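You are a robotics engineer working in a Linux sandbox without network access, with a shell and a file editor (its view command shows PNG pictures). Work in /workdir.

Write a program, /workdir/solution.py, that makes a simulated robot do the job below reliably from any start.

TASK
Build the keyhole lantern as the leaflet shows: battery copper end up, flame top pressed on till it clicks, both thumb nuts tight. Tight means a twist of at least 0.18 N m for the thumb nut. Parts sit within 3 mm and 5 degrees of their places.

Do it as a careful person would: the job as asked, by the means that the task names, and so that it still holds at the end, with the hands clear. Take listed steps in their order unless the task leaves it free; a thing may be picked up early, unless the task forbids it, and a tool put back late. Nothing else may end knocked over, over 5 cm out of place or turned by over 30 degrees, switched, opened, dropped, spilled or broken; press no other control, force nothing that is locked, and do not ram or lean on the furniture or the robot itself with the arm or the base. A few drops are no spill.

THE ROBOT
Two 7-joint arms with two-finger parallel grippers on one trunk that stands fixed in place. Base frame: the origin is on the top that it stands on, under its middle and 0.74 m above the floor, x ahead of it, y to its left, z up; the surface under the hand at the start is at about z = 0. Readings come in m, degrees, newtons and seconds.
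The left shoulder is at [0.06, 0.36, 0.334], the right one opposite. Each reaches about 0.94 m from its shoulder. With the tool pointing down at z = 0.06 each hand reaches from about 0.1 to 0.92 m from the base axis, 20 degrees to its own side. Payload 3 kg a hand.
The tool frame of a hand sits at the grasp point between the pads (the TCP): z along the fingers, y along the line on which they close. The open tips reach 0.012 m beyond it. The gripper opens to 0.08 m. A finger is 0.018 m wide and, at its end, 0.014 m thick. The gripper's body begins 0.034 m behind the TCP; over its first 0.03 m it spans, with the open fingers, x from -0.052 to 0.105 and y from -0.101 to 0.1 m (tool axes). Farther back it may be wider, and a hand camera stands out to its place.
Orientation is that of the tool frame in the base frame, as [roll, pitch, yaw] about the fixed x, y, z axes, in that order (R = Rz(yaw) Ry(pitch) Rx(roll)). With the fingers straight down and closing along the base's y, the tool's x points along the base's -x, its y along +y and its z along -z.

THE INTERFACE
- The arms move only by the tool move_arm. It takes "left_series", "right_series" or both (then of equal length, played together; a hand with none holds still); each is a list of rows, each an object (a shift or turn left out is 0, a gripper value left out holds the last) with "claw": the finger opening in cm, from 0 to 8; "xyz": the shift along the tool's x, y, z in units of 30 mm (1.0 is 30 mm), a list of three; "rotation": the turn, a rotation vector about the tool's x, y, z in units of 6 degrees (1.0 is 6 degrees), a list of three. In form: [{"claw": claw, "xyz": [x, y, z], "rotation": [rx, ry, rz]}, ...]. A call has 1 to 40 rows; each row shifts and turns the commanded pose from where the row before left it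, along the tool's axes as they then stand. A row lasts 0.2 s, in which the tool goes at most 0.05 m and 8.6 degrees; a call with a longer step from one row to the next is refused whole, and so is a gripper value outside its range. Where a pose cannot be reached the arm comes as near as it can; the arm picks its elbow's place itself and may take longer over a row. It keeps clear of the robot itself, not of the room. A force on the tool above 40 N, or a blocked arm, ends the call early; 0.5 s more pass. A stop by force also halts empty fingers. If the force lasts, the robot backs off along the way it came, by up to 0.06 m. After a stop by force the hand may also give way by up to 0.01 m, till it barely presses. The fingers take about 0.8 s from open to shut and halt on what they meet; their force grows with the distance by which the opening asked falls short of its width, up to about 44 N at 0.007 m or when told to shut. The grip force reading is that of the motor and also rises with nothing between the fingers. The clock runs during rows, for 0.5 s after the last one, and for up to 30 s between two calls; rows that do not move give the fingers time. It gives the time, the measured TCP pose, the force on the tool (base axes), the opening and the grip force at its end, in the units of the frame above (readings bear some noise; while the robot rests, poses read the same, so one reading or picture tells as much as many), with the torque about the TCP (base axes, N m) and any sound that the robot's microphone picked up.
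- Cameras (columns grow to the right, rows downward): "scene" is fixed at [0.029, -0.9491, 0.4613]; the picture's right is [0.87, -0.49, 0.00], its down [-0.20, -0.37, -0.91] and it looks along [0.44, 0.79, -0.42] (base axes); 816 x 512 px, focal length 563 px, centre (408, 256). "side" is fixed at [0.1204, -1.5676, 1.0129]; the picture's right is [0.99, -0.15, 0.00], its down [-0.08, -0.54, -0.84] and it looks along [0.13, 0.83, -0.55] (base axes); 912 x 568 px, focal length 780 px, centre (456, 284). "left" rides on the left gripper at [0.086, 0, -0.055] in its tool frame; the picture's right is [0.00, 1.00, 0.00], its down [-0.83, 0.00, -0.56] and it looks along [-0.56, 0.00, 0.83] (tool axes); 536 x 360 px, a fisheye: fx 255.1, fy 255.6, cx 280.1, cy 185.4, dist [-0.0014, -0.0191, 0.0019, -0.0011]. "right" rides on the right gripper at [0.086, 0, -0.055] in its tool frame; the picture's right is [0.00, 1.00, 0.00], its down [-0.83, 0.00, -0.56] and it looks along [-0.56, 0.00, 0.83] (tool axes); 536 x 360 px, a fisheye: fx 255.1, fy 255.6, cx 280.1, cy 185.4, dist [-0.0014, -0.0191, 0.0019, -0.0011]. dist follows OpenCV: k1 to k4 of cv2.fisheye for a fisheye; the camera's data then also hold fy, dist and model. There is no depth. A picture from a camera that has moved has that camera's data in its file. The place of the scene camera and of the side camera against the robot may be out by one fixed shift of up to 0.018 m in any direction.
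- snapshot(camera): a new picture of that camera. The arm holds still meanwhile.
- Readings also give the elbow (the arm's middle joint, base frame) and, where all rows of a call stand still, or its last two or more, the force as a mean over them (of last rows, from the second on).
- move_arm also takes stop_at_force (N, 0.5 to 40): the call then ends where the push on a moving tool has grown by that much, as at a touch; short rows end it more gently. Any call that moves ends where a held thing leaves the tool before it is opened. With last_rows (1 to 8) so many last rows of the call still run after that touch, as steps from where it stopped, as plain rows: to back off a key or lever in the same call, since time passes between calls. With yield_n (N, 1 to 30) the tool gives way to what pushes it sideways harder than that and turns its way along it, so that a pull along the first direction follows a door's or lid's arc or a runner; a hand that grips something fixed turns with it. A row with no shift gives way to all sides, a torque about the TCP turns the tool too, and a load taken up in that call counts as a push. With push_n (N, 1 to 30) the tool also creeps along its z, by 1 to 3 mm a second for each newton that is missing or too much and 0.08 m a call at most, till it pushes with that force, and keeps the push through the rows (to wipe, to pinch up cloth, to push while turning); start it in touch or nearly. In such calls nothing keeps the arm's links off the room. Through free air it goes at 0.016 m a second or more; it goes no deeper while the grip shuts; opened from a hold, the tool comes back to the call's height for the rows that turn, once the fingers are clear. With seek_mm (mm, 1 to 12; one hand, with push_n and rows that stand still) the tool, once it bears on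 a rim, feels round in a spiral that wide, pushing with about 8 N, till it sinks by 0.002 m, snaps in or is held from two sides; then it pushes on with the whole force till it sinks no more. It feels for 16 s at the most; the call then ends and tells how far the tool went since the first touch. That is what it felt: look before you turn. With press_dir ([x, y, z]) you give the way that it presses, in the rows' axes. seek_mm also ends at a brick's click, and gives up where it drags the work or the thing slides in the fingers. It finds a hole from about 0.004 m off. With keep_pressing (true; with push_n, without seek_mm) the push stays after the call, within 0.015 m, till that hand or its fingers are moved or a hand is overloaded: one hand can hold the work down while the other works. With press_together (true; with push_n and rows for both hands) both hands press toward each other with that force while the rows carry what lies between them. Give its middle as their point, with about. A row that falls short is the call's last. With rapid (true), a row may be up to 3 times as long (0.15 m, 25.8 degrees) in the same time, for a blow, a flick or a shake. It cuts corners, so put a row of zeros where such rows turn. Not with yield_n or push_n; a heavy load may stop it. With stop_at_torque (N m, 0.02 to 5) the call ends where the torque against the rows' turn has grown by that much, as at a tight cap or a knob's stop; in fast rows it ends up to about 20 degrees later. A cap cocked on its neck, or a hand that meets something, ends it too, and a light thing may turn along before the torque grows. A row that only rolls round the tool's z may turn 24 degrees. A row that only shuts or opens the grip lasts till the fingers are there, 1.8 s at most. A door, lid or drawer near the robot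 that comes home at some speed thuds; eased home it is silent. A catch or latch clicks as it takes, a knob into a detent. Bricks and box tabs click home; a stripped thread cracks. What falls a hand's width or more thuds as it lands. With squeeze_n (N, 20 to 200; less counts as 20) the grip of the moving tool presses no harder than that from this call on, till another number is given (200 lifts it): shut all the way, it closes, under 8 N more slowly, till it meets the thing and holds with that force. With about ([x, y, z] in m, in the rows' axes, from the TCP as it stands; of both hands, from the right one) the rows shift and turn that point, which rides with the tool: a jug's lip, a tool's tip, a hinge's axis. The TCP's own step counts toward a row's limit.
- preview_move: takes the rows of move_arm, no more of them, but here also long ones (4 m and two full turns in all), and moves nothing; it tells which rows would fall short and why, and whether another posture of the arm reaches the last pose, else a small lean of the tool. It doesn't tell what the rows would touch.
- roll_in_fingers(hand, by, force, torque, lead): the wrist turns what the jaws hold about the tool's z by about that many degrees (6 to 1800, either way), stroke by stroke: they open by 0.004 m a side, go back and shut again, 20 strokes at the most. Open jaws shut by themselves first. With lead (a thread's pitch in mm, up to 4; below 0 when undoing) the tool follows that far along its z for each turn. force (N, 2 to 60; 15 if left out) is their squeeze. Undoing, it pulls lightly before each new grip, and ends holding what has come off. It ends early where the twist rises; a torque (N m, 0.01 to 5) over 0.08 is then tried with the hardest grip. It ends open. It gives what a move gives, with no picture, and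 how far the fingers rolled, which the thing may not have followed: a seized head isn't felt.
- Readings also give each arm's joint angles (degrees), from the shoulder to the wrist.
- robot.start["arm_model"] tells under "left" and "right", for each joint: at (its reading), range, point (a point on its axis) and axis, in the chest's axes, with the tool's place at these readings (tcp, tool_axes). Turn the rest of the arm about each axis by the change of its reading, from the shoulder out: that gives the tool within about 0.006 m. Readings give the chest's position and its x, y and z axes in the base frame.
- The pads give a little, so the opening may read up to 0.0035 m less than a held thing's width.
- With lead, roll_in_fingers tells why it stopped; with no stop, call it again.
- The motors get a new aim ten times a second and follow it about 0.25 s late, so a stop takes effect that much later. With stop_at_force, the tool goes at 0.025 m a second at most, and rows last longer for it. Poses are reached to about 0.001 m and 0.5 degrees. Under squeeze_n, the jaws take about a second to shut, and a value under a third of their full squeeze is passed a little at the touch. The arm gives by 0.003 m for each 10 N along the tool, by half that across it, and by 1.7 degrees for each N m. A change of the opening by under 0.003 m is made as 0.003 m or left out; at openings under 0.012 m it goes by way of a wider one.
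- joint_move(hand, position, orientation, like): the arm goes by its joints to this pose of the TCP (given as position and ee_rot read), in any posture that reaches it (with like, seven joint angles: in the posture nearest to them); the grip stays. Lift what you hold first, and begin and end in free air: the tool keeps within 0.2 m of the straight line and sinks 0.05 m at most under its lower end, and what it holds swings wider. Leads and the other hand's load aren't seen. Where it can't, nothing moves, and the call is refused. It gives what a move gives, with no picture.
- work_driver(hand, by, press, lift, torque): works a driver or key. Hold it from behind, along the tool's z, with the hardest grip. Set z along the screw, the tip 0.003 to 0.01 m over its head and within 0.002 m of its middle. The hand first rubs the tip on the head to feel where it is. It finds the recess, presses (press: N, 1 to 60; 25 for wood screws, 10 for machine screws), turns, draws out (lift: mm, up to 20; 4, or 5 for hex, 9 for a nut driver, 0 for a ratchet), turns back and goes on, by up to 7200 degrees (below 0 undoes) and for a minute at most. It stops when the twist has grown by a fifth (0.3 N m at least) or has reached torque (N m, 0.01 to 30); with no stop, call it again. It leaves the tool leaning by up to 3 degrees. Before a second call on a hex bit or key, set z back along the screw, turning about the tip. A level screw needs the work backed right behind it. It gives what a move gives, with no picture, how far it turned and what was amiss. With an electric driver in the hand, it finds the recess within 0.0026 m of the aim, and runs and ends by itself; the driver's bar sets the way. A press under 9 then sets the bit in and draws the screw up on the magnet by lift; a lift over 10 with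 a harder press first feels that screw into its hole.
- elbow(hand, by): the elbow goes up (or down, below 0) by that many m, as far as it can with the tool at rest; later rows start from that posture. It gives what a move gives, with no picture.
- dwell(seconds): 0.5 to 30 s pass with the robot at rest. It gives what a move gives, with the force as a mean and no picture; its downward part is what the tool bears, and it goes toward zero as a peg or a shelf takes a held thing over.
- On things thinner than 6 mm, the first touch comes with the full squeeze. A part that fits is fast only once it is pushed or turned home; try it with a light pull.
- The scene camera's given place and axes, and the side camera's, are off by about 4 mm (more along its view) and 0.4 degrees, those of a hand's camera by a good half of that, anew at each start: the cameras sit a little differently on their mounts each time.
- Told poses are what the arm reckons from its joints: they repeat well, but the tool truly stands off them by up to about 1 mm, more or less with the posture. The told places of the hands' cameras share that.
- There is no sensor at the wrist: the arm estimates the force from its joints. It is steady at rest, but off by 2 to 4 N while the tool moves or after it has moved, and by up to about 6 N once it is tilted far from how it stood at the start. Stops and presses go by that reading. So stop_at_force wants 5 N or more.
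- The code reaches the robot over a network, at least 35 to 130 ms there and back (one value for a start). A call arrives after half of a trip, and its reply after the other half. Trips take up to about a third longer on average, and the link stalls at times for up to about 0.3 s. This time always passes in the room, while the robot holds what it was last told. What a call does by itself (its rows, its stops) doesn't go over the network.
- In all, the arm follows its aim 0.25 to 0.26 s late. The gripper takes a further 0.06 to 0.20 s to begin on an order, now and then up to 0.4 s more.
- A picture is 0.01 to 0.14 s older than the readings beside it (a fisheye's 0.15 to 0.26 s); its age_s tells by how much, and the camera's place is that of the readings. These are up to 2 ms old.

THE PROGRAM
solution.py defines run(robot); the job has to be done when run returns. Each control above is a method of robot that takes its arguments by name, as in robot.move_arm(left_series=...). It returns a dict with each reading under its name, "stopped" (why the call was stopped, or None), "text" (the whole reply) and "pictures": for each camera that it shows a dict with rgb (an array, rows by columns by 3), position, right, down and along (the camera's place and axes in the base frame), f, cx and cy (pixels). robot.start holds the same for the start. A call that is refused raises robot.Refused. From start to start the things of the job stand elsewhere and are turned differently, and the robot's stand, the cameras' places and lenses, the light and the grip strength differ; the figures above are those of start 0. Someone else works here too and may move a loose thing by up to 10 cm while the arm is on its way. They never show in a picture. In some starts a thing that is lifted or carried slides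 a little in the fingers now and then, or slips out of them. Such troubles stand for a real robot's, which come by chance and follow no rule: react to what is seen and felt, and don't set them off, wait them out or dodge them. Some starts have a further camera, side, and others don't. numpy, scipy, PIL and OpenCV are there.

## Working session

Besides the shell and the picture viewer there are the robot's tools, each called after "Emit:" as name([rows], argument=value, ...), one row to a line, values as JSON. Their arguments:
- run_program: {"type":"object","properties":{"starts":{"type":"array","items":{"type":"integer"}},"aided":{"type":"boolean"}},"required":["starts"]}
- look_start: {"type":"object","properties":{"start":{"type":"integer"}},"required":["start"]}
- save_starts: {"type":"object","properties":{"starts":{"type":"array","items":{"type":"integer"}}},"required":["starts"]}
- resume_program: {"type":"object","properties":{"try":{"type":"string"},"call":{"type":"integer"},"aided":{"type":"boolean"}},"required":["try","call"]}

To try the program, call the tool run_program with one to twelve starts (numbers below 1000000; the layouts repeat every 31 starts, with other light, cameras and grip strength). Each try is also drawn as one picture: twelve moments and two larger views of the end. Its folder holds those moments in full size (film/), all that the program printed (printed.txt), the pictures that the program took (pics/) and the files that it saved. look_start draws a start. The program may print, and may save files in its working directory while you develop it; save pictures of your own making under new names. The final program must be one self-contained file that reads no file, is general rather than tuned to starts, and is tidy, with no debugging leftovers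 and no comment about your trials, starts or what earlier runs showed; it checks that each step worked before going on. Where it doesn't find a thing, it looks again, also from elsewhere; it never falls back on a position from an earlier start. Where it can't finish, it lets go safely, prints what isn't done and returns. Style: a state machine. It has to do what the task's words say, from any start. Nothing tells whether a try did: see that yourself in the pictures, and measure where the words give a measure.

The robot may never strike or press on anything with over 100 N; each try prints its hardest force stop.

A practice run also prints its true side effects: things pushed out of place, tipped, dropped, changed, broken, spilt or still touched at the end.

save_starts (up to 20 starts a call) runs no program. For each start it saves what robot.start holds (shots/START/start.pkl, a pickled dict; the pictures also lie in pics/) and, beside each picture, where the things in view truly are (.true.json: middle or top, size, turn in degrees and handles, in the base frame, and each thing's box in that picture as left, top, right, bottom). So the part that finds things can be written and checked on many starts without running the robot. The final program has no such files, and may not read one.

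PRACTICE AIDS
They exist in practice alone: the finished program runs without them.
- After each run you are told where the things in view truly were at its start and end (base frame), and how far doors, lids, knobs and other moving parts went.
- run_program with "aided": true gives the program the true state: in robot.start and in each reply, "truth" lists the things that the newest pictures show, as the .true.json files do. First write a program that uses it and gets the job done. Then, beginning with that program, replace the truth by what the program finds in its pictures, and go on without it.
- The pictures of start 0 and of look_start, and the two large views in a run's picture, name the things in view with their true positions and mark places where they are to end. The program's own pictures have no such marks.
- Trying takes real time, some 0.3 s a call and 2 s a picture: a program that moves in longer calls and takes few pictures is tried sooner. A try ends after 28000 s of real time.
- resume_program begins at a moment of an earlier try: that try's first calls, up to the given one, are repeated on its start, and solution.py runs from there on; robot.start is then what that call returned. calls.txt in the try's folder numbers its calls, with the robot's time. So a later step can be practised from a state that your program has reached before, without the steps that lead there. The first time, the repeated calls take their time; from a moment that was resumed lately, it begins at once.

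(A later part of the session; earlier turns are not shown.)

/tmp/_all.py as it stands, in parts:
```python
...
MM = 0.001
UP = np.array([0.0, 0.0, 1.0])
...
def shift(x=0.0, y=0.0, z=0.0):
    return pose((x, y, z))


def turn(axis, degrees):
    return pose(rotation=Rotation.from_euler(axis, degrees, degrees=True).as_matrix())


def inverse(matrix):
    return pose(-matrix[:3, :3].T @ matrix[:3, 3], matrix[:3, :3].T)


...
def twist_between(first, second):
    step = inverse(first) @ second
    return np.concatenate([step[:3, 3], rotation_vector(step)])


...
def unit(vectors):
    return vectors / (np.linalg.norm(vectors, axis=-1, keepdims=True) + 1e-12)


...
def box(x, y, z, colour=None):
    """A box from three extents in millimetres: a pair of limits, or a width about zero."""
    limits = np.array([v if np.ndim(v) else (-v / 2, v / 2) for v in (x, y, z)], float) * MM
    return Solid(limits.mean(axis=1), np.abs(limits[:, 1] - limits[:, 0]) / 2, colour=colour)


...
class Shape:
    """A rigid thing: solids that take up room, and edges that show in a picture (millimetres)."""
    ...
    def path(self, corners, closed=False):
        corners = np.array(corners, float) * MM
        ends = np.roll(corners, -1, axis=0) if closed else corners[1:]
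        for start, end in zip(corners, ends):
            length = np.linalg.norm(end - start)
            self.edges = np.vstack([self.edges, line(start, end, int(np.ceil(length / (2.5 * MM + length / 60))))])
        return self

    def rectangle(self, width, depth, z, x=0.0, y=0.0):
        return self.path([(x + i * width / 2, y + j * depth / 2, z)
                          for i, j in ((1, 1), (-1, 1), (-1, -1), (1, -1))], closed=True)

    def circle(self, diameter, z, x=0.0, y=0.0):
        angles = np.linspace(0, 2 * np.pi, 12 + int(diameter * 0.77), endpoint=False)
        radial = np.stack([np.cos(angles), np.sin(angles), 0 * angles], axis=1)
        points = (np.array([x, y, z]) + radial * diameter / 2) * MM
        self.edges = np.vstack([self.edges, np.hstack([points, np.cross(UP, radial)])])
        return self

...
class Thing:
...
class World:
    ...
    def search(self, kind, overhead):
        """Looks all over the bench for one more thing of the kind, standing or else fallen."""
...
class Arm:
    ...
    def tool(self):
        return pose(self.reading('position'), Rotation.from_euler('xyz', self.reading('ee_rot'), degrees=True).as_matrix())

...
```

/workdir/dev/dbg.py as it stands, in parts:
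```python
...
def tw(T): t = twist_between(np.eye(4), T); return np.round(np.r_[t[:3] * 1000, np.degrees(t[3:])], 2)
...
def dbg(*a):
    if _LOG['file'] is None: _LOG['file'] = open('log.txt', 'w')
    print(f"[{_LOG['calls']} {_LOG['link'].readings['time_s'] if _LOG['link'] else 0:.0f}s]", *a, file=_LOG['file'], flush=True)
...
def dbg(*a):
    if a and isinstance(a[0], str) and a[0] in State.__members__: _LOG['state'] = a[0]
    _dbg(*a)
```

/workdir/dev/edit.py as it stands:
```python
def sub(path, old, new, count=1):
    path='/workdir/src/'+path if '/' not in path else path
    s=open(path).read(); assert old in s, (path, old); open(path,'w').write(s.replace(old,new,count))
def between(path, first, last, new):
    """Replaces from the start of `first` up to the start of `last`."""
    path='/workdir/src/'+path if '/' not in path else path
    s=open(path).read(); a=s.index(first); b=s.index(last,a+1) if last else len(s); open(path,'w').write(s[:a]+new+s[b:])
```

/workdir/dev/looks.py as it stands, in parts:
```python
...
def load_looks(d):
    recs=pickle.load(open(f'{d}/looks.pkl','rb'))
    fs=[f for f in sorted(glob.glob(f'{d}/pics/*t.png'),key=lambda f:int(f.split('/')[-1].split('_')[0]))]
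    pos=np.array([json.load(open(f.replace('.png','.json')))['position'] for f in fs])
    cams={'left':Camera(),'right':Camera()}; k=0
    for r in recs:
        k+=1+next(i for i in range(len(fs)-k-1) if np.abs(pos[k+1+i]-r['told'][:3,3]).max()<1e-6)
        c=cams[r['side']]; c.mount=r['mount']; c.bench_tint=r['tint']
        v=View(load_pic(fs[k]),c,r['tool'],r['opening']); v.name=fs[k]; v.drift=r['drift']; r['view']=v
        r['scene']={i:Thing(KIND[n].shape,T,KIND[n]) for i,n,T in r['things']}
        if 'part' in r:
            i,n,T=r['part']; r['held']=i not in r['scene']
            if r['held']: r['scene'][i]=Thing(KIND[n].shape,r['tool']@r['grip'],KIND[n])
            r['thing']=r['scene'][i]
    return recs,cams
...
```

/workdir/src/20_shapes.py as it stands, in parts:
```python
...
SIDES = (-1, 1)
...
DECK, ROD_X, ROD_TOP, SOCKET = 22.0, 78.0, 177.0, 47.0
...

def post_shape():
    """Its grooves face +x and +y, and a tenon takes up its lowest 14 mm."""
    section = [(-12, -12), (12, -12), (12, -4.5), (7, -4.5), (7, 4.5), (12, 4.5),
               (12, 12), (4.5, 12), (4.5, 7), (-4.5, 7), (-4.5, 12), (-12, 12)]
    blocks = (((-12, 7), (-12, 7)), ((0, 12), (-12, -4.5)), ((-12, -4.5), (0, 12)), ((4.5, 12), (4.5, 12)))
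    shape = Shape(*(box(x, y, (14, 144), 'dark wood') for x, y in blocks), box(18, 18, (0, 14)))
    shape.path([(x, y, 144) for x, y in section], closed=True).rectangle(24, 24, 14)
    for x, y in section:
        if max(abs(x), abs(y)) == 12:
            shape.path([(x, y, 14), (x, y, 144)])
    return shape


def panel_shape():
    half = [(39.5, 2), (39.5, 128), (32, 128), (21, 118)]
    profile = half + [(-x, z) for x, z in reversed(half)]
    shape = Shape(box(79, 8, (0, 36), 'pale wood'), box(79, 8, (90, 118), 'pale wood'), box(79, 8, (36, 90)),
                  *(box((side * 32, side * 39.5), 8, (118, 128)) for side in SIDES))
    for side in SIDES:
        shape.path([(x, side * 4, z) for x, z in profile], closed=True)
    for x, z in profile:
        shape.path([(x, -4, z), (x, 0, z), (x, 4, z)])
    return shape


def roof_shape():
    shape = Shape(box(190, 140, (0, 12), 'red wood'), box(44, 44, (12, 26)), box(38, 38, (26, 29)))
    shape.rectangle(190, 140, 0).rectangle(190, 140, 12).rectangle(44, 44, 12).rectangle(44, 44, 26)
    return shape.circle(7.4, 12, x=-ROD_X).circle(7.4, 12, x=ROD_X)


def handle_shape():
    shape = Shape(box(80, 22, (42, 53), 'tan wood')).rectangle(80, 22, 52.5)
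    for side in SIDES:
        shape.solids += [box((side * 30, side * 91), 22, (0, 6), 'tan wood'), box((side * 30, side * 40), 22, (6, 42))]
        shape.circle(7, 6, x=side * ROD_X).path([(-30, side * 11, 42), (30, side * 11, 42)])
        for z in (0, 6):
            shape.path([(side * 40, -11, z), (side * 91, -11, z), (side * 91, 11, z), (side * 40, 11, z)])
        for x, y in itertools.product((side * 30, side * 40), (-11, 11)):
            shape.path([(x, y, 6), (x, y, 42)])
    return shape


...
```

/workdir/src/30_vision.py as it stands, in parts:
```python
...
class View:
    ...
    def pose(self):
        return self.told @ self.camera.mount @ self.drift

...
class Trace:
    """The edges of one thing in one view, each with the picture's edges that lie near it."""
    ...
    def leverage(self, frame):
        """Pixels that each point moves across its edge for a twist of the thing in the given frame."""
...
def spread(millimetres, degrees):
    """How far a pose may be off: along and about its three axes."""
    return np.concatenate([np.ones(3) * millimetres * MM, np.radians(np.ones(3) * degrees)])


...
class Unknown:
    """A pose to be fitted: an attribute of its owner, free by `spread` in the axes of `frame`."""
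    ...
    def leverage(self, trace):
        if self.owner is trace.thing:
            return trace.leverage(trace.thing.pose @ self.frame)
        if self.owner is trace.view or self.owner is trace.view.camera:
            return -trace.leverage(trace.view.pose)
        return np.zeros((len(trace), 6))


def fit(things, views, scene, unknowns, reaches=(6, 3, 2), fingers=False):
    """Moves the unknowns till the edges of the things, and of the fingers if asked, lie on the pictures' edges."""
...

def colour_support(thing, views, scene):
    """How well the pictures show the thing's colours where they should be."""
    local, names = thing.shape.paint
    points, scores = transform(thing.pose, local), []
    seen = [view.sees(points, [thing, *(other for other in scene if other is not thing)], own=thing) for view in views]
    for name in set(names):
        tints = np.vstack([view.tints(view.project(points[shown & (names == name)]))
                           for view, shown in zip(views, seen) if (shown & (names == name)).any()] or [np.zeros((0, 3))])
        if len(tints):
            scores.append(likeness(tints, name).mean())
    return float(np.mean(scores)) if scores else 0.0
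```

View /tmp/o.png

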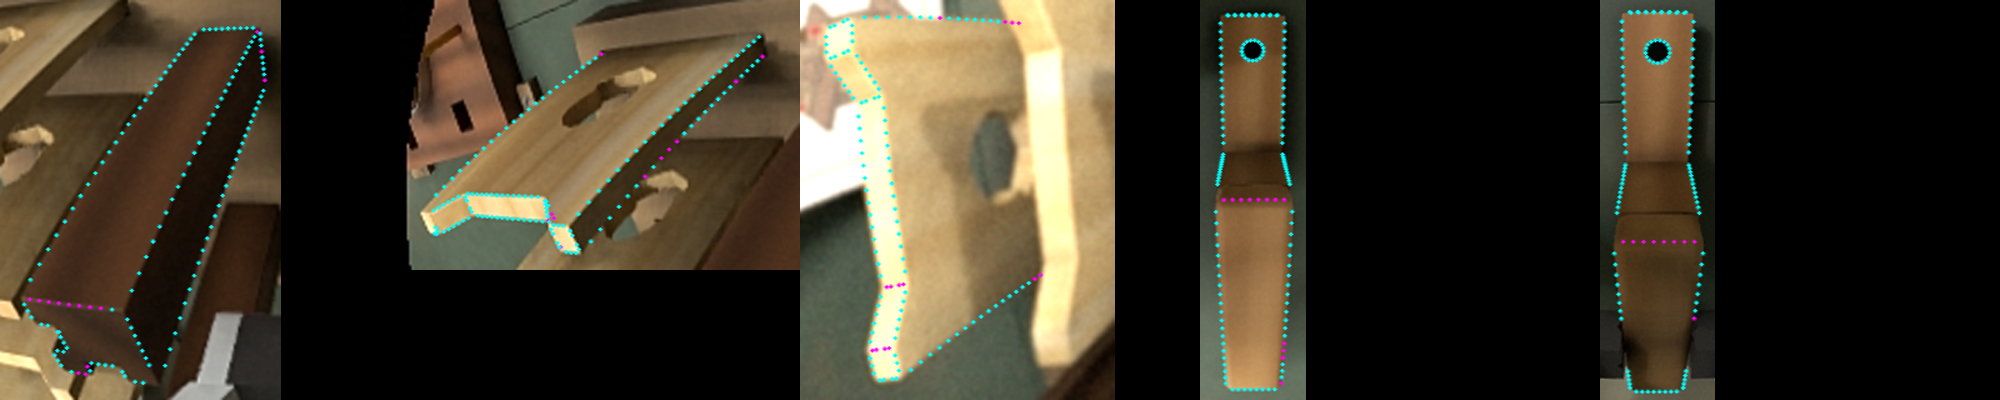

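```bash
cd /workdir && python3 - <<'E'
exec(open('/workdir/dev/edit.py').read())
between('20_shapes.py','def post_shape','def roof_shape','''def post_shape():
    """Its grooves face +x and +y, and a tenon takes up its lowest 14 mm."""
    face, wall, bottom, length = 11.8, 4.3, 6.9, (14, 144.2)
    section = [(-face, -face), (face, -face), (face, -wall), (bottom, -wall), (bottom, wall), (face, wall),
               (face, face), (wall, face), (wall, bottom), (-wall, bottom), (-wall, face), (-face, face)]
    blocks = (((-face, bottom),) * 2, ((0, face), (-face, -wall)), ((-face, -wall), (0, face)), ((wall, face),) * 2)
    shape = Shape(*(box(x, y, length, 'dark wood') for x, y in blocks), box(18, 18, (0, 14)))
    shape.path([(x, y, length[1]) for x, y in section], closed=True).rectangle(2 * face, 2 * face, 14)
    for x, y in section:
        if max(abs(x), abs(y)) == face:
            shape.path([(x, y, z) for z in length])
    return shape


def panel_shape():
    half = [(39.2, 2), (39.2, 128.1), (32.1, 128.1), (21.1, 118.1)]
    profile = half + [(-x, z) for x, z in reversed(half)]
    shape = Shape(box(78.4, 7.4, (0, 36), 'pale wood'), box(78.4, 7.4, (90, 118), 'pale wood'), box(78.4, 7.4, (36, 90)),
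                  *(box((side * 32, side * 39.2), 7.4, (118, 128)) for side in SIDES))
    for side in SIDES:
        shape.path([(x, side * 3.7, z) for x, z in profile], closed=True)
    for x, z in profile:
        shape.path([(x, -3.7, z), (x, 0, z), (x, 3.7, z)])
    return shape


''')
sub('20_shapes.py',".rectangle(80, 22, 52.5)",".rectangle(80, 21.6, 52.8)")
sub('20_shapes.py',"shape.circle(7, 6, x=side * ROD_X)","shape.circle(7.6, 6, x=side * ROD_X)")
sub('20_shapes.py',"        for x, y in itertools.product((side * 30","        for z in (6, 42):\n            shape.path([(side * 40, -11, z), (side * 40, 11, z)])\n        for x, y in itertools.product((side * 30")
sub('30_vision.py','def colour_support','''def grip_support(part, view, scene):
    """Like edge_support, with each edge counting by how far it would move if the part slid between the pads."""
    trace = Trace(part, view, scene, 2)
    if not len(trace):
        return 0.0
    misses, trust = trace.misses(1.0)
    weights = np.linalg.norm(trace.leverage(view.tool)[:, [0, 2, 4]] * [1, 1, 20], axis=1)
    return float(np.average(trust * np.exp(-0.5 * misses ** 2), weights=weights))


def seen_grip(shape, grip, view, scene):
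    """How a held part lies in the fingers: as it did, unless the view plainly shows it slid down or turned."""
    def score(part):
        along, _, down, _, tilt, _ = np.abs(twist_between(frame, part.pose @ inverse(hold)))
        return grip_support(part, view, scene) - 0.08 - 0.04 * along / MM - 0.005 * down / MM - 0.015 * np.degrees(tilt)

    pads = view.tool[:3, 1]
    frame = pose(view.tool[:3, 3], unit(np.array([np.cross(pads, UP), pads, UP - pads * pads[2]])).T)
    hold = inverse(frame) @ view.tool @ grip
    found = [(grip_support(Thing(shape, view.tool @ grip), view, scene), grip)]
    for down, tilt in itertools.product((-3, 0, 3, 6, 9, 12, 15), (0, -3, 3, -6, 6, -10, 10)):
        part = Thing(shape, frame @ shift(z=-down * MM) @ turn('y', tilt) @ hold)
        fit([part], [view], scene, [Unknown(part, 'pose', spread((0.2, 0.03, 2), (0.03, 1, 0.03)), inverse(hold))], (5, 3, 2))
        found.append((score(part), inverse(view.tool) @ part.pose))
    dbg('   held', round(found[0][0], 2), *[f'{s:.2f} {tw(inverse(frame) @ view.tool @ g @ inverse(hold))[::2]}' for s, g in sorted(found[1:], key=lambda p: -p[0])[:1]])
    return max(found, key=lambda pair: pair[0])[1]


def colour_support''')
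E
cat > dev/t_held.py <<'E'
exec(open('/workdir/dev/looks.py').read())
recs,cams=load_looks(sys.argv[1]); t0=time.time(); n=0
for r in recs:
    if r.get('held') and r['state'] in ('ALIGN','INSERT') and (len(sys.argv)<3 or re.search(sys.argv[2],r['goal'])):
        print(r['call'],r['goal'],end=' '); n+=1
        seen_grip(r['thing'].shape,r['grip'],r['view'],[t for t in r['scene'].values() if t is not r['thing']])
print((time.time()-t0)/n)
E
sed -i "s/v.drift=r\['drift'\]; r\['view'\]=v/v.drift=np.eye(4); r['view']=v/" dev/looks.py; python3 dev/t_held.py runs/017_start6 | sed 's/  */ /g' | paste - - 
```

```text
62 dish held 0.66 0.58 [-0.05 -0.03 0.01]	66 dish held 0.68 0.60 [-0.04 -0.05 0.01]
70 dish held 0.76 0.68 [ 0.01 -0.03 0.07]	94 candle body held 0.81 0.74 [ 0.01 -0.08 -0.01]
98 candle body held 0.9 0.82 [ 0.04 -0.07 -0.12]	102 candle body held 0.93 0.87 [-0. -0.07 -0.06]
126 battery held 0.69 0.69 [ 0.01 0.23 -0.2 ]	130 battery held 0.63 0.63 [ 0.01 0.25 -0.18]
134 battery held 0.6 0.61 [ 0. 0.27 -0.08]	158 flame top held 0.68 0.60 [-0.01 0.04 -0.12]
162 flame top held 0.64 0.56 [ 0.01 -0.01 -0.07]	166 flame top held 0.67 0.59 [ 0.04 -0. -0.16]
195 amber tube held 0.64 0.62 [ 0.02 -0.29 -0.04]	199 amber tube held 0.69 0.71 [-0.06 -0.28 0.15]
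203 amber tube held 0.73 0.73 [-0.02 -0.27 0.02]	206 amber tube held 0.7 0.69 [-0.06 -0.27 0.17]
210 amber tube held 0.67 0.69 [-0.05 -0.27 0.12]	239 clear spot held 0.64 0.66 [-0. -1.01 -0.02]
243 clear spot held 0.64 0.66 [-0. -1.01 -0.01]	247 clear spot held 0.58 0.63 [-0.03 -0.96 0.24]
271 post 1 held 0.71 0.67 [-0.03 -0.19 0.17]	275 post 1 held 0.7 0.66 [-0.03 -0.2 0.16]
279 post 1 held 0.62 0.75 [-0.02 -0.15 -0.1 ]	307 post 2 held 0.32 0.54 [-0.01 -4.83 1.54]
311 post 2 held 0.28 0.50 [-0.01 -4.81 1.24]	315 post 2 held 0.21 0.33 [-0.12 -4.7 3.12]
318 post 2 held 0.24 0.44 [ 0.05 -4.76 2.79]	322 post 2 held 0.15 0.32 [-0.11 -4.53 3.42]
325 post 2 held 0.17 0.32 [ 0.08 -4.57 2.52]	329 post 2 held 0.13 0.27 [ 0.09 -4.36 3.06]
332 post 2 held 0.15 0.27 [-0.07 -4.22 3.06]	336 post 2 held 0.15 0.29 [-0.09 -4.12 3.6 ]
339 post 2 held 0.16 0.27 [-0.06 -4.08 2.92]	343 post 2 held 0.13 0.28 [-0.07 -3.89 3.49]
346 post 2 held 0.17 0.26 [ 0.01 -4.63 -0.53]	0.7916256019047329
```

```bash
cd /workdir && ls && wc -l src/*.py && cat build.sh
```

```text
build.sh
dev
pics
runs
shots
solution.py
src
start0
view
  274 src/10_geometry.py
  158 src/20_shapes.py
   79 src/25_kit.py
  281 src/30_vision.py
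   86 src/35_search.py
  151 src/38_world.py
  205 src/40_arms.py
  258 src/60_planning.py
  277 src/70_builder.py
 1769 total
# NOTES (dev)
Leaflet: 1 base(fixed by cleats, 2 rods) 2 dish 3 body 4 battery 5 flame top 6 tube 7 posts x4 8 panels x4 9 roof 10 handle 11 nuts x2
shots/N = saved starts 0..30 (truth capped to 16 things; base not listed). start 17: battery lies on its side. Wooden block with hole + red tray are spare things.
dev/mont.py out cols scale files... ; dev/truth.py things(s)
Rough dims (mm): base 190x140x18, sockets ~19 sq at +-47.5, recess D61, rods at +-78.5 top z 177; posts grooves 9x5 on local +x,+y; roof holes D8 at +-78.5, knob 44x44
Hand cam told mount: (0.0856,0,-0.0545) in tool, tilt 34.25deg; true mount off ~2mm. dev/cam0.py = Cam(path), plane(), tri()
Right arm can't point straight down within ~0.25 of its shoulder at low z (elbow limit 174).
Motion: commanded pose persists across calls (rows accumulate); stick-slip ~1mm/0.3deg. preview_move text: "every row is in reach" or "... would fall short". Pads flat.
Hand (tool frame): pad z +12..-7, x+-9, y w/2..w/2+14.5; finger root z -24..-34 y to w/2+26; body z -34..-112 x+-20..30 y+-102; box x -52..-30 z -47..-83 y+-15; camera x74..112 z-50..-85; link7 r45 z<-110, pilot along y to 90; link6 lowest 156 above TCP; link5 on +axis6 side
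Stand at origin: r50 z0-50, plate x -120..85 y+-28 z 95..120, pole slants to -x.
Code: src/*.py concatenated by build.sh into solution.py
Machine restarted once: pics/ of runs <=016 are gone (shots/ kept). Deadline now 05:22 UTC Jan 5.
SLIP seen (run 017 start 6): post slid 4.7 mm down during carry. dev/edit.py: sub(), between(). dev/looks.py: load_looks(run), crop, refit.
#!/bin/bash
# usage: build.sh final | build.sh [extra dev file ...]
cd /workdir
if [ "$1" = final ]; then cat src/*.py | grep -v '^\s*dbg(' > solution.py; else cat src/*.py dev/dbg.py "$@" > solution.py; fi
python3 -m py_compile solution.py && rm -rf __pycache__
```

```bash
cd /workdir && cat src/00*.py src/10_geometry.py src/20_shapes.py src/25_kit.py
```

```text
"""Builds the keyhole lantern with two arms, guided by the hand cameras and by touch.

Lengths are in metres, angles in degrees, and poses are 4 x 4 matrices in the base frame.
"""
import itertools
from collections import Counter
from copy import copy
from dataclasses import dataclass, field, replace
from enum import Enum, auto
from functools import cache, cached_property, reduce

import cv2
import numpy as np
from scipy import ndimage
from scipy.spatial import cKDTree
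from scipy.spatial.transform import Rotation

MM = 0.001
UP = np.array([0.0, 0.0, 1.0])


# ---------------------------------------------------------------- poses

def pose(position=(0, 0, 0), rotation=None):
    matrix = np.eye(4)
    matrix[:3, 3] = position
    if rotation is not None:
        matrix[:3, :3] = rotation
    return matrix


def shift(x=0.0, y=0.0, z=0.0):
    return pose((x, y, z))


def turn(axis, degrees):
    return pose(rotation=Rotation.from_euler(axis, degrees, degrees=True).as_matrix())


def inverse(matrix):
    return pose(-matrix[:3, :3].T @ matrix[:3, 3], matrix[:3, :3].T)


def transform(matrix, points):
    return np.asarray(points) @ matrix[:3, :3].T + matrix[:3, 3]


def rotation_vector(rotation):
    return Rotation.from_matrix(rotation[:3, :3]).as_rotvec()


def nudged(matrix, twist):
    """The pose shifted by twist[:3] and turned by twist[3:] (radians), both in its own axes."""
    return matrix @ pose(twist[:3], Rotation.from_rotvec(twist[3:]).as_matrix())


def twist_between(first, second):
    step = inverse(first) @ second
    return np.concatenate([step[:3, 3], rotation_vector(step)])


def mean_pose(poses):
    return nudged(poses[0], np.mean([twist_between(poses[0], other) for other in poses], axis=0))


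def distance(first, second):
    return float(np.linalg.norm(first[:3, 3] - second[:3, 3]))


def angle_between(first, second):
    return float(np.degrees(np.linalg.norm(rotation_vector(first[:3, :3].T @ second[:3, :3]))))


def heading(vector):
    return float(np.degrees(np.arctan2(vector[1], vector[0])))


def lean(matrix):
    """The angle of the pose's z from the upright."""
    return float(np.degrees(np.arccos(np.clip(matrix[2, 2], -1, 1))))


def raised(matrix, height):
    return shift(z=height) @ matrix


def wrap(degrees):
    return (degrees + 180.0) % 360.0 - 180.0


def unit(vectors):
    return vectors / (np.linalg.norm(vectors, axis=-1, keepdims=True) + 1e-12)


def hand_down(yaw, pitch=0.0):
    """Fingers down, camera facing the heading yaw; pitch swings the fingers that way."""
    return turn('z', yaw) @ turn('y', 180.0 - pitch)


# ---------------------------------------------------------------- solids

@dataclass
class Solid:
    """A box, or a cylinder about z with a bore of some radius, set square in the frame of its shape."""
    centre: np.ndarray
    half: np.ndarray
    round: bool = False
    bore: float = 0.0
    colour: str = None

    def gap(self, points):
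        """Signed distance of the points from the solid."""
        x, y, z = np.abs(points - self.centre).T
        if self.round:
            radius = np.hypot(x, y)
            beyond = [np.maximum(radius - self.half[0], self.bore - radius if self.bore else -np.inf), z - self.half[2]]
        else:
            beyond = [x - self.half[0], y - self.half[1], z - self.half[2]]
        return np.sqrt(sum(np.maximum(way, 0) ** 2 for way in beyond)) + np.minimum(reduce(np.maximum, beyond), 0)

    def blocks(self, eye, points, grown):
        """Which of the points the solid hides from the eye."""
        origin, rays, half = eye - self.centre, points - eye, self.half + grown
        rays = np.where(np.abs(rays) < 1e-9, 1e-9, rays)
        middles, spans = (-origin / rays).T, np.abs(half / rays).T
        enter, leave = reduce(np.maximum, middles - spans), reduce(np.minimum, middles + spans)
        if self.round:
            square = (rays[:, :2] ** 2).sum(axis=1)
            middle = -(rays[:, :2] @ origin[:2]) / square
            chord = middle ** 2 - (origin[:2] @ origin[:2] - half[0] ** 2) / square
            reach = np.sqrt(np.maximum(chord, 0))
            enter, leave = np.maximum(enter, middle - reach), np.minimum(leave, middle + reach)
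        enter, leave = np.maximum(enter, 0), np.minimum(leave, 1)
        if self.bore:
            widest = np.max([np.hypot(*(origin + rays * share[:, None])[:, :2].T) for share in (enter, leave)], axis=0)
            return (enter < leave) & (widest > self.bore - grown)
        return enter < leave

    def skin(self, spacing, inset=0.0):
        """Points spread over the solid's faces, keeping the inset from their borders."""
        def row(half):
            half = max(half - inset, 0.0)
            return np.linspace(-half, half, int(np.ceil(2 * half / spacing)) + 1)

        def ring(radius, heights):
            angles = np.linspace(0, 2 * np.pi, 4 + int(2 * np.pi * radius / spacing), endpoint=False)
            return [(radius * np.cos(angle), radius * np.sin(angle), z) for angle in angles for z in heights]

        if self.round:
            radius, height = self.half[1:]
            points = [point for wall in {radius, self.bore or radius} for point in ring(wall, row(height))]
            for across in row((radius - self.bore) / 2):
                points += ring((radius + self.bore) / 2 + across, (-height, height))
        else:
            points = [point for face in range(3) for point in itertools.product(
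                *((-half, half) if axis == face else row(half) for axis, half in enumerate(self.half)))]
        return np.unique(np.round(points, 6), axis=0) + self.centre


def box(x, y, z, colour=None):
    """A box from three extents in millimetres: a pair of limits, or a width about zero."""
    limits = np.array([v if np.ndim(v) else (-v / 2, v / 2) for v in (x, y, z)], float) * MM
    return Solid(limits.mean(axis=1), np.abs(limits[:, 1] - limits[:, 0]) / 2, colour=colour)


def drum(diameter, z, colour=None, x=0.0, y=0.0, bore=0.0):
    """An upright cylinder, in millimetres."""
    return Solid(np.array([x, y, sum(z) / 2]) * MM,
                 np.array([diameter, diameter, abs(z[1] - z[0])]) * MM / 2, True, bore * MM / 2, colour)


def line(start, end, count):
    """Points between start and end, each with the line's direction."""
    points = start + np.outer((np.arange(count) + 1) / (count + 1), end - start)
    return np.hstack([points, np.tile(unit(end - start), (count, 1))])


class Shape:
    """A rigid thing: solids that take up room, and edges that show in a picture (millimetres)."""

    def __init__(self, *solids):
        self.solids = list(solids)
        self.edges = np.zeros((0, 6))
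        self.barrels = []

    def path(self, corners, closed=False):
        corners = np.array(corners, float) * MM
        ends = np.roll(corners, -1, axis=0) if closed else corners[1:]
        for start, end in zip(corners, ends):
            length = np.linalg.norm(end - start)
            self.edges = np.vstack([self.edges, line(start, end, int(np.ceil(length / (2.5 * MM + length / 60))))])
        return self

    def rectangle(self, width, depth, z, x=0.0, y=0.0):
        return self.path([(x + i * width / 2, y + j * depth / 2, z)
                          for i, j in ((1, 1), (-1, 1), (-1, -1), (1, -1))], closed=True)

    def circle(self, diameter, z, x=0.0, y=0.0):
        angles = np.linspace(0, 2 * np.pi, 12 + int(diameter * 0.77), endpoint=False)
        radial = np.stack([np.cos(angles), np.sin(angles), 0 * angles], axis=1)
        points = (np.array([x, y, z]) + radial * diameter / 2) * MM
        self.edges = np.vstack([self.edges, np.hstack([points, np.cross(UP, radial)])])
        return self

    def barrel(self, diameter, z, x=0.0, y=0.0):
        """A round wall, or with two diameters a cone, whose outline depends on where it is seen from."""
        self.barrels.append((np.ones(2) * diameter * MM / 2, np.multiply(z, MM), np.array([x, y, 0]) * MM))
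        return self

    def outline(self, eye):
        """Edge points with their tangents, as seen from the eye."""
        parts = [self.edges]
        for radii, heights, centre in self.barrels:
            towards = (eye - centre)[:2]
            radius_at_eye = radii[0] + (radii[1] - radii[0]) * (eye[2] - heights[0]) / (heights[1] - heights[0])
            apart = np.arccos(np.clip(radius_at_eye / np.linalg.norm(towards), -1, 1))
            count = 2 + int((heights[1] - heights[0]) / (3.8 * MM))
            for angle in np.arctan2(towards[1], towards[0]) + np.array([-apart, apart]):
                low, high = centre + np.outer(radii, [np.cos(angle), np.sin(angle), 0]) + np.outer(heights, UP)
                parts.append(line(low, high, count))
        return np.vstack(parts)

    def gap(self, points):
        return np.min([solid.gap(points) for solid in self.solids], axis=0)

    @cached_property
    def bounds(self):
        low = np.min([solid.centre - solid.half for solid in self.solids], axis=0)
        high = np.max([solid.centre + solid.half for solid in self.solids], axis=0)
        return Solid((low + high) / 2, (high - low) / 2)

    @cached_property
    def skin(self):
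        return np.vstack([solid.skin(max(4 * MM, solid.half.max() / 16)) for solid in self.solids])

    @cached_property
    def hull(self):
        """Fewer points on the skin, enough to keep clear of large things."""
        return np.vstack([solid.skin(60 * MM) for solid in self.solids])

    @cached_property
    def core(self):
        """Points a little way under the skin."""
        return np.vstack([replace(solid, half=np.maximum(solid.half - 1.5 * MM, 0), bore=solid.bore and solid.bore + 1.5 * MM)
                          .skin(solid.half.max() / 3) for solid in self.solids])

    @cached_property
    def paint(self):
        """Points on the outside whose colour is known, and the name of each one's colour."""
        spacing = max(3 * MM, np.ptp(self.skin, axis=0).max() / 16)
        patches = [(solid.skin(spacing, 2.5 * MM), solid.colour) for solid in self.solids if solid.colour]
        return (np.vstack([np.zeros((0, 3)), *(points for points, _ in patches)]),
                np.array([name for points, name in patches for _ in points]))


@dataclass(eq=False)
class Thing:
    shape: Shape
    pose: np.ndarray
    kind: 'Kind' = None

    def hides(self, eye, points, grown):
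        local = inverse(self.pose)
        eye, points = transform(local, eye), transform(local, points)
        hidden = self.shape.bounds.blocks(eye, points, grown)
        if hidden.any():
            hidden[hidden] = np.any([solid.blocks(eye, points[hidden], grown) for solid in self.shape.solids], axis=0)
        return hidden

    def points(self):
        return transform(self.pose, self.shape.skin)

    def gap(self, points):
        return self.shape.gap(transform(inverse(self.pose), points))


# ---------------------------------------------------------------- the hand and the kit

OPEN = 0.08
LENS_CIRCLE = 1.04
FINGER_SOLIDS = 6
SIDES = (-1, 1)


@cache
def jaws_shape(opening):
    """The fingers and the palm, which are all that a hand's camera sees of its own hand."""
    inner = opening / MM / 2
    sections = ((18, 0, 14.5, (-7, 12)), (20, 5, 21, (-16, -7)), (21, 8, 26.5, (-34, -16)))
    fingers = [box(width, (side * (inner + near), side * (inner + far)), z)
               for side in (-1, 1) for width, near, far, z in sections]
    shape = Shape(*fingers, box(48, 204, (-62, -34)))
    lines = ((9, (1, 9.25), (14.1, 9.25)), (9, (9.2, -3), (9.2, 8)), (9, (14.1, -3), (14.1, 8)),
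             (10.5, (13.7, -6), (25.05, -22.7)), (10.5, (25.05, -23), (25.05, -29)))
    for side, (x, *ends) in itertools.product(SIDES, lines):
        shape.path([(x, side * (inner + y), z) for y, z in ends])
    return shape


@cache
def hand_shape(opening):
    camera = [box((28, 78), 14, (-102, -66)), box((74, 113), 32, (-86, -57)), box((86, 105), 32, (-57, -49))]
    return Shape(*jaws_shape(opening).solids, *camera, box(62, 204, (-122, -62)), box((-53, -28), 32, (-84, -46)),
                 drum(92, (-290, -105)), box(56, 184, (-158, -112)))


DECK, ROD_X, ROD_TOP, SOCKET = 22.0, 78.0, 177.0, 47.0


def stand_shape():
    """The column between the arms, and the arms' feet."""
    column = [drum(100, (0, 46)), box(50, 50, (46, 90)), box((-90, 77), 52, (88, 115)), box((-30, 48), 44, (115, 170)),
              box((-75, 15), 44, (170, 260)), box((-135, -25), 44, (260, 400))]
    feet = [solid for y in (-360, 360) for solid in (
        drum(140, (0, 80), x=60, y=y), drum(122, (80, 300), x=60, y=y), box((-95, 50), (y - 95, y + 95), (0, 100)))]
    return Shape(*column, *feet)


def bench_shape():
    """The wall and the bench top, about the middle of the leaflet's lower edge."""
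    shape = Shape(box((194, 400), 3000, (-100, 1500)))
    shape.path([(0, -210.5, 1), (0, 210.5, 1), (147, 210.5, 266.5), (147, -210.5, 266.5)], closed=True)
    for side in SIDES:
        shape.path([(194, side * 280, 0), (194, side * 560, 0)]).path([(-250, side * 638, 0), (100, side * 638, 0)])
    return shape


def base_shape():
    rods = [drum(5.5, (DECK, ROD_TOP), x=side * ROD_X) for side in SIDES]
    cleats = [box((i * 62, i * 108), (j * 38, j * 83), (0, 10)) for i in SIDES for j in SIDES]
    shape = Shape(box(190, 140, (0, DECK), 'red wood'), *rods, *cleats).rectangle(190, 140, DECK).circle(60.5, DECK)
    for side in SIDES:
        shape.barrel(5.5, (DECK, 150), x=side * ROD_X).barrel(6, (162, ROD_TOP), x=side * ROD_X)
        shape.circle(6, ROD_TOP, x=side * ROD_X)
        for end in SIDES:
            shape.rectangle(18.6, 18.6, DECK, side * SOCKET, end * SOCKET)
    return shape


def dish_shape():
    shape = Shape(drum(59, (0, 4), 'steel'), drum(59, (4, 9.9), 'steel', bore=37), drum(59, (9.9, 15), bore=53))
    for diameter, z in ((59, 0.5), (59, 15), (55, 15), (52.8, 9.9), (38.6, 9.9), (36.6, 4)):
        shape.circle(diameter, z)
    return shape.barrel(59, (0, 15))


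def body_shape():
    shape = Shape(drum(36, (0, 4), 'wax'), drum(36, (4, 41.6), 'wax', bore=15))
    return shape.circle(36.2, 0.5).circle(36.3, 41.6).circle(16.8, 41.6).barrel(36.2, (0, 42))


def battery_shape():
    shape = Shape(drum(14, (0, 33.5), 'black'), drum(14, (33.5, 48.6), 'copper'), drum(5, (48.6, 50.4)))
    return shape.circle(14, 0.3).circle(14, 33.6).circle(14, 48.6).circle(5.1, 50.4).barrel(14, (0, 49))


def flame_shape():
    shape = Shape(drum(36, (0, 14), 'wax', bore=15), drum(36, (14, 20), 'wax'), drum(5, (20, 34), 'amber'), drum(2, (34, 40)))
    shape.circle(36.2, 0.3).circle(15, 0).circle(36.3, 19.8).barrel(36.2, (0, 19))
    return shape.barrel((6.7, 10.8), (21.5, 25.6)).barrel((10.8, 8.5), (25.6, 32)).barrel((8.5, 2.7), (32, 39.5))


def tube_shape():
    shape = Shape(drum(51.2, (0, 97.7), 'amber', bore=45)).barrel(51.3, (0, 98))
    return shape.circle(51.3, 0.3).circle(45, 0).circle(51.3, 97.7).circle(45, 97.7)


def post_shape():
    """Its grooves face +x and +y, and a tenon takes up its lowest 14 mm."""
    face, wall, bottom, length = 11.8, 4.3, 6.9, (14, 144.2)
    section = [(-face, -face), (face, -face), (face, -wall), (bottom, -wall), (bottom, wall), (face, wall),
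               (face, face), (wall, face), (wall, bottom), (-wall, bottom), (-wall, face), (-face, face)]
    blocks = (((-face, bottom),) * 2, ((0, face), (-face, -wall)), ((-face, -wall), (0, face)), ((wall, face),) * 2)
    shape = Shape(*(box(x, y, length, 'dark wood') for x, y in blocks), box(18, 18, (0, 14)))
    shape.path([(x, y, length[1]) for x, y in section], closed=True).rectangle(2 * face, 2 * face, 14)
    for x, y in section:
        if max(abs(x), abs(y)) == face:
            shape.path([(x, y, z) for z in length])
    return shape


def panel_shape():
    half = [(39.2, 2), (39.2, 128.1), (32.1, 128.1), (21.1, 118.1)]
    profile = half + [(-x, z) for x, z in reversed(half)]
    shape = Shape(box(78.4, 7.4, (0, 36), 'pale wood'), box(78.4, 7.4, (90, 118), 'pale wood'), box(78.4, 7.4, (36, 90)),
                  *(box((side * 32, side * 39.2), 7.4, (118, 128)) for side in SIDES))
    for side in SIDES:
        shape.path([(x, side * 3.7, z) for x, z in profile], closed=True)
    for x, z in profile:
        shape.path([(x, -3.7, z), (x, 0, z), (x, 3.7, z)])
    return shape


def roof_shape():
    shape = Shape(box(190, 140, (0, 12), 'red wood'), box(44, 44, (12, 26)), box(38, 38, (26, 29)))
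    shape.rectangle(190, 140, 0).rectangle(190, 140, 12).rectangle(44, 44, 12).rectangle(44, 44, 26)
    return shape.circle(7.4, 12, x=-ROD_X).circle(7.4, 12, x=ROD_X)


def handle_shape():
    shape = Shape(box(80, 22, (42, 53), 'tan wood')).rectangle(80, 21.6, 52.8)
    for side in SIDES:
        shape.solids += [box((side * 30, side * 91), 22, (0, 6), 'tan wood'), box((side * 30, side * 40), 22, (6, 42))]
        shape.circle(7.6, 6, x=side * ROD_X).path([(-30, side * 11, 42), (30, side * 11, 42)])
        for z in (0, 6):
            shape.path([(side * 40, -11, z), (side * 91, -11, z), (side * 91, 11, z), (side * 40, 11, z)])
        for z in (6, 42):
            shape.path([(side * 40, -11, z), (side * 40, 11, z)])
        for x, y in itertools.product((side * 30, side * 40), (-11, 11)):
            shape.path([(x, y, 6), (x, y, 42)])
    return shape


def nut_shape():
    shape = Shape(drum(16, (0, 5)), drum(26, (5, 16.5), 'brass', bore=6.3)).barrel(26, (5, 16))
    return shape.circle(25.4, 16.6).circle(6.3, 17).circle(26, 5)


def rack_shape():
    return Shape(box(220, 160, (0, 25.6), 'grey wood')).rectangle(220, 160, 25.6).rectangle(220, 160, 0)


def tray_shape():
    shape = Shape(box(160, 104, (0, 3), 'red'))
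    for side in SIDES:
        shape.solids += [box(177, (side * 54, side * 60.5), (3, 30)), box((side * 82, side * 88.5), 121, (3, 30))]
        shape.path([(-70, side * 60.5, 30), (70, side * 60.5, 30)]).path([(side * 88.5, -45, 30), (side * 88.5, 45, 30)])
    return shape


def block_shape():
    return Shape(box(40, 40, (0, 20), 'grey wood')).rectangle(40, 40, 20).rectangle(40, 40, 0).circle(14.5, 20)


@dataclass(frozen=True, eq=False)
class Kind:
    """A sort of thing, with the ways to hold it and the ways in which it may lie (millimetres)."""
    name: str
    shape: Shape
    symmetry: int = 1                   # like looks in one turn about its upright; 0 if round
    count: int = 1
    width: float = 0.0                  # between the pads
    holds: tuple = ()                   # grasp points, as (x, z)
    facings: tuple = (0,)               # headings of the hand on it, apart from its symmetry
    rolls: tuple = (0,)                 # sideways leans of the hand, which the part follows as the fingers close
    fallen: tuple = ()                  # turns that lay it down
    stands: bool = True                 # whether it can be stood on the bench

    def twins(self, where):
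        """The poses in which it looks and fits as in the given one."""
        return [where @ turn('z', yaw) for yaw in np.arange(0, 360, 360 / (self.symmetry or 24))]


ON_SIDE, ON_HEAD = turn('y', 90), turn('x', 180)
BENCH = Kind('bench', bench_shape())
BASE = Kind('base', base_shape(), symmetry=2)
RACK = Kind('rack', rack_shape(), symmetry=2)
TRAY = Kind('tray', tray_shape(), symmetry=2)
BLOCK = Kind('block', block_shape(), symmetry=4)
DISH = Kind('dish', dish_shape(), symmetry=0, width=59, holds=((0, 17.5),))
BODY = Kind('candle body', body_shape(), symmetry=0, width=36, holds=((0, 36),), fallen=(ON_SIDE,))
BATTERY = Kind('battery', battery_shape(), symmetry=0, width=14, holds=((0, 52), (0, 36)), fallen=(ON_SIDE,))
FLAME = Kind('flame top', flame_shape(), symmetry=0, width=36, holds=((0, 16),), fallen=(ON_SIDE,))
TUBE = Kind('amber tube', tube_shape(), symmetry=0, width=51, holds=((0, 90),), fallen=(ON_SIDE,))
POST = Kind('post', post_shape(), count=4, width=24, holds=((0, 141),), facings=(0, 90, 180, 270), stands=False,
            fallen=tuple(ON_SIDE @ turn('z', yaw) for yaw in (0, 90, 180, 270)))
PANEL = Kind('panel', panel_shape(), symmetry=2, count=4, width=8, holds=((0, 120), (-19, 120), (19, 120)), stands=False)
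ROOF = Kind('roof', roof_shape(), symmetry=2, width=44, holds=((0, 26.5),), facings=(90,))
HANDLE = Kind('handle', handle_shape(), symmetry=2, width=22, holds=((0, 52),), rolls=(0, -7, 7, -14, 14))
NUT = Kind('thumb nut', nut_shape(), symmetry=0, count=2, width=26, holds=((0, 20),), fallen=(ON_SIDE,))

LOOSE_KINDS = (ROOF, TRAY, HANDLE, TUBE, POST, PANEL, DISH, BLOCK, BODY, FLAME, NUT, BATTERY)
RACK_SLOTS = ([(POST, shift(x * MM, y * MM, 12 * MM)) for x in (-24, -84) for y in (-40, 40)]
              + [(PANEL, shift(55 * MM, y * MM, 8 * MM)) for y in (-63, -21, 21, 63)])


@dataclass(frozen=True, eq=False)
class Step:
    """One line of the leaflet: a part and its seat on the base (millimetres)."""
    name: str
    kind: Kind
    place: tuple
    depth: float                # how far it slides, from where it has to fit down to its seat
    yaw: float = 0.0
    guides: tuple = ()          # the steps whose parts take it
    hover: float = 22.0         # the height over that fit from which it is lined up
    aside: float = 0.0          # how far back it is held for a look at the seat that it would hide
    short: float = 0.0          # how far above its seat it is let go, where the hand cannot follow
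    slack: float = 2.0          # how far above its seat it may stop and yet be in
    twist: float = 0.0          # how far the hand can turn to either side to screw it down

    @property
    def seat(self):
        return shift(*np.multiply(self.place, MM)) @ turn('z', self.yaw)


def leaflet_steps():
    dish = Step('dish', DISH, (0, 0, 18), 4)
    body = Step('candle body', BODY, (0, 0, 22), 6, guides=(dish,))
    battery = Step('battery', BATTERY, (0, 0, 26), 38, guides=(body,))
    flame = Step('flame top', FLAME, (0, 0, 64), 13, guides=(body,), slack=6)
    tube = Step('amber tube', TUBE, (0, 0, 28), 5, guides=(dish,), hover=85)
    corners = [(-1, -1), (1, -1), (1, 1), (-1, 1)]
    posts = [Step(f'post {n + 1}', POST, (i * SOCKET, j * SOCKET, DECK - 14), 14, 90 * n) for n, (i, j) in enumerate(corners)]
    panels = [Step(f'panel {n + 1}', PANEL, (*np.add(first.place, second.place)[:2] / 2, DECK), 130, 90 * n,
                   guides=(first, second), hover=18, short=7 * (n % 2))
              for n, (first, second) in enumerate(zip(posts, posts[1:] + posts[:1]))]
    roof = Step('roof', ROOF, (0, 0, 152), ROD_TOP - 152, aside=75)
    handle = Step('handle', HANDLE, (0, 0, 164), ROD_TOP - 164)
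    nuts = [Step(f'thumb nut {n + 1}', NUT, (side * ROD_X, 0, 170), ROD_TOP - 170, twist=50) for n, side in enumerate(SIDES)]
    return [dish, body, battery, flame, tube, *posts, *panels, roof, handle, *nuts]cat: 'src/00*.py': No such file or directory
```

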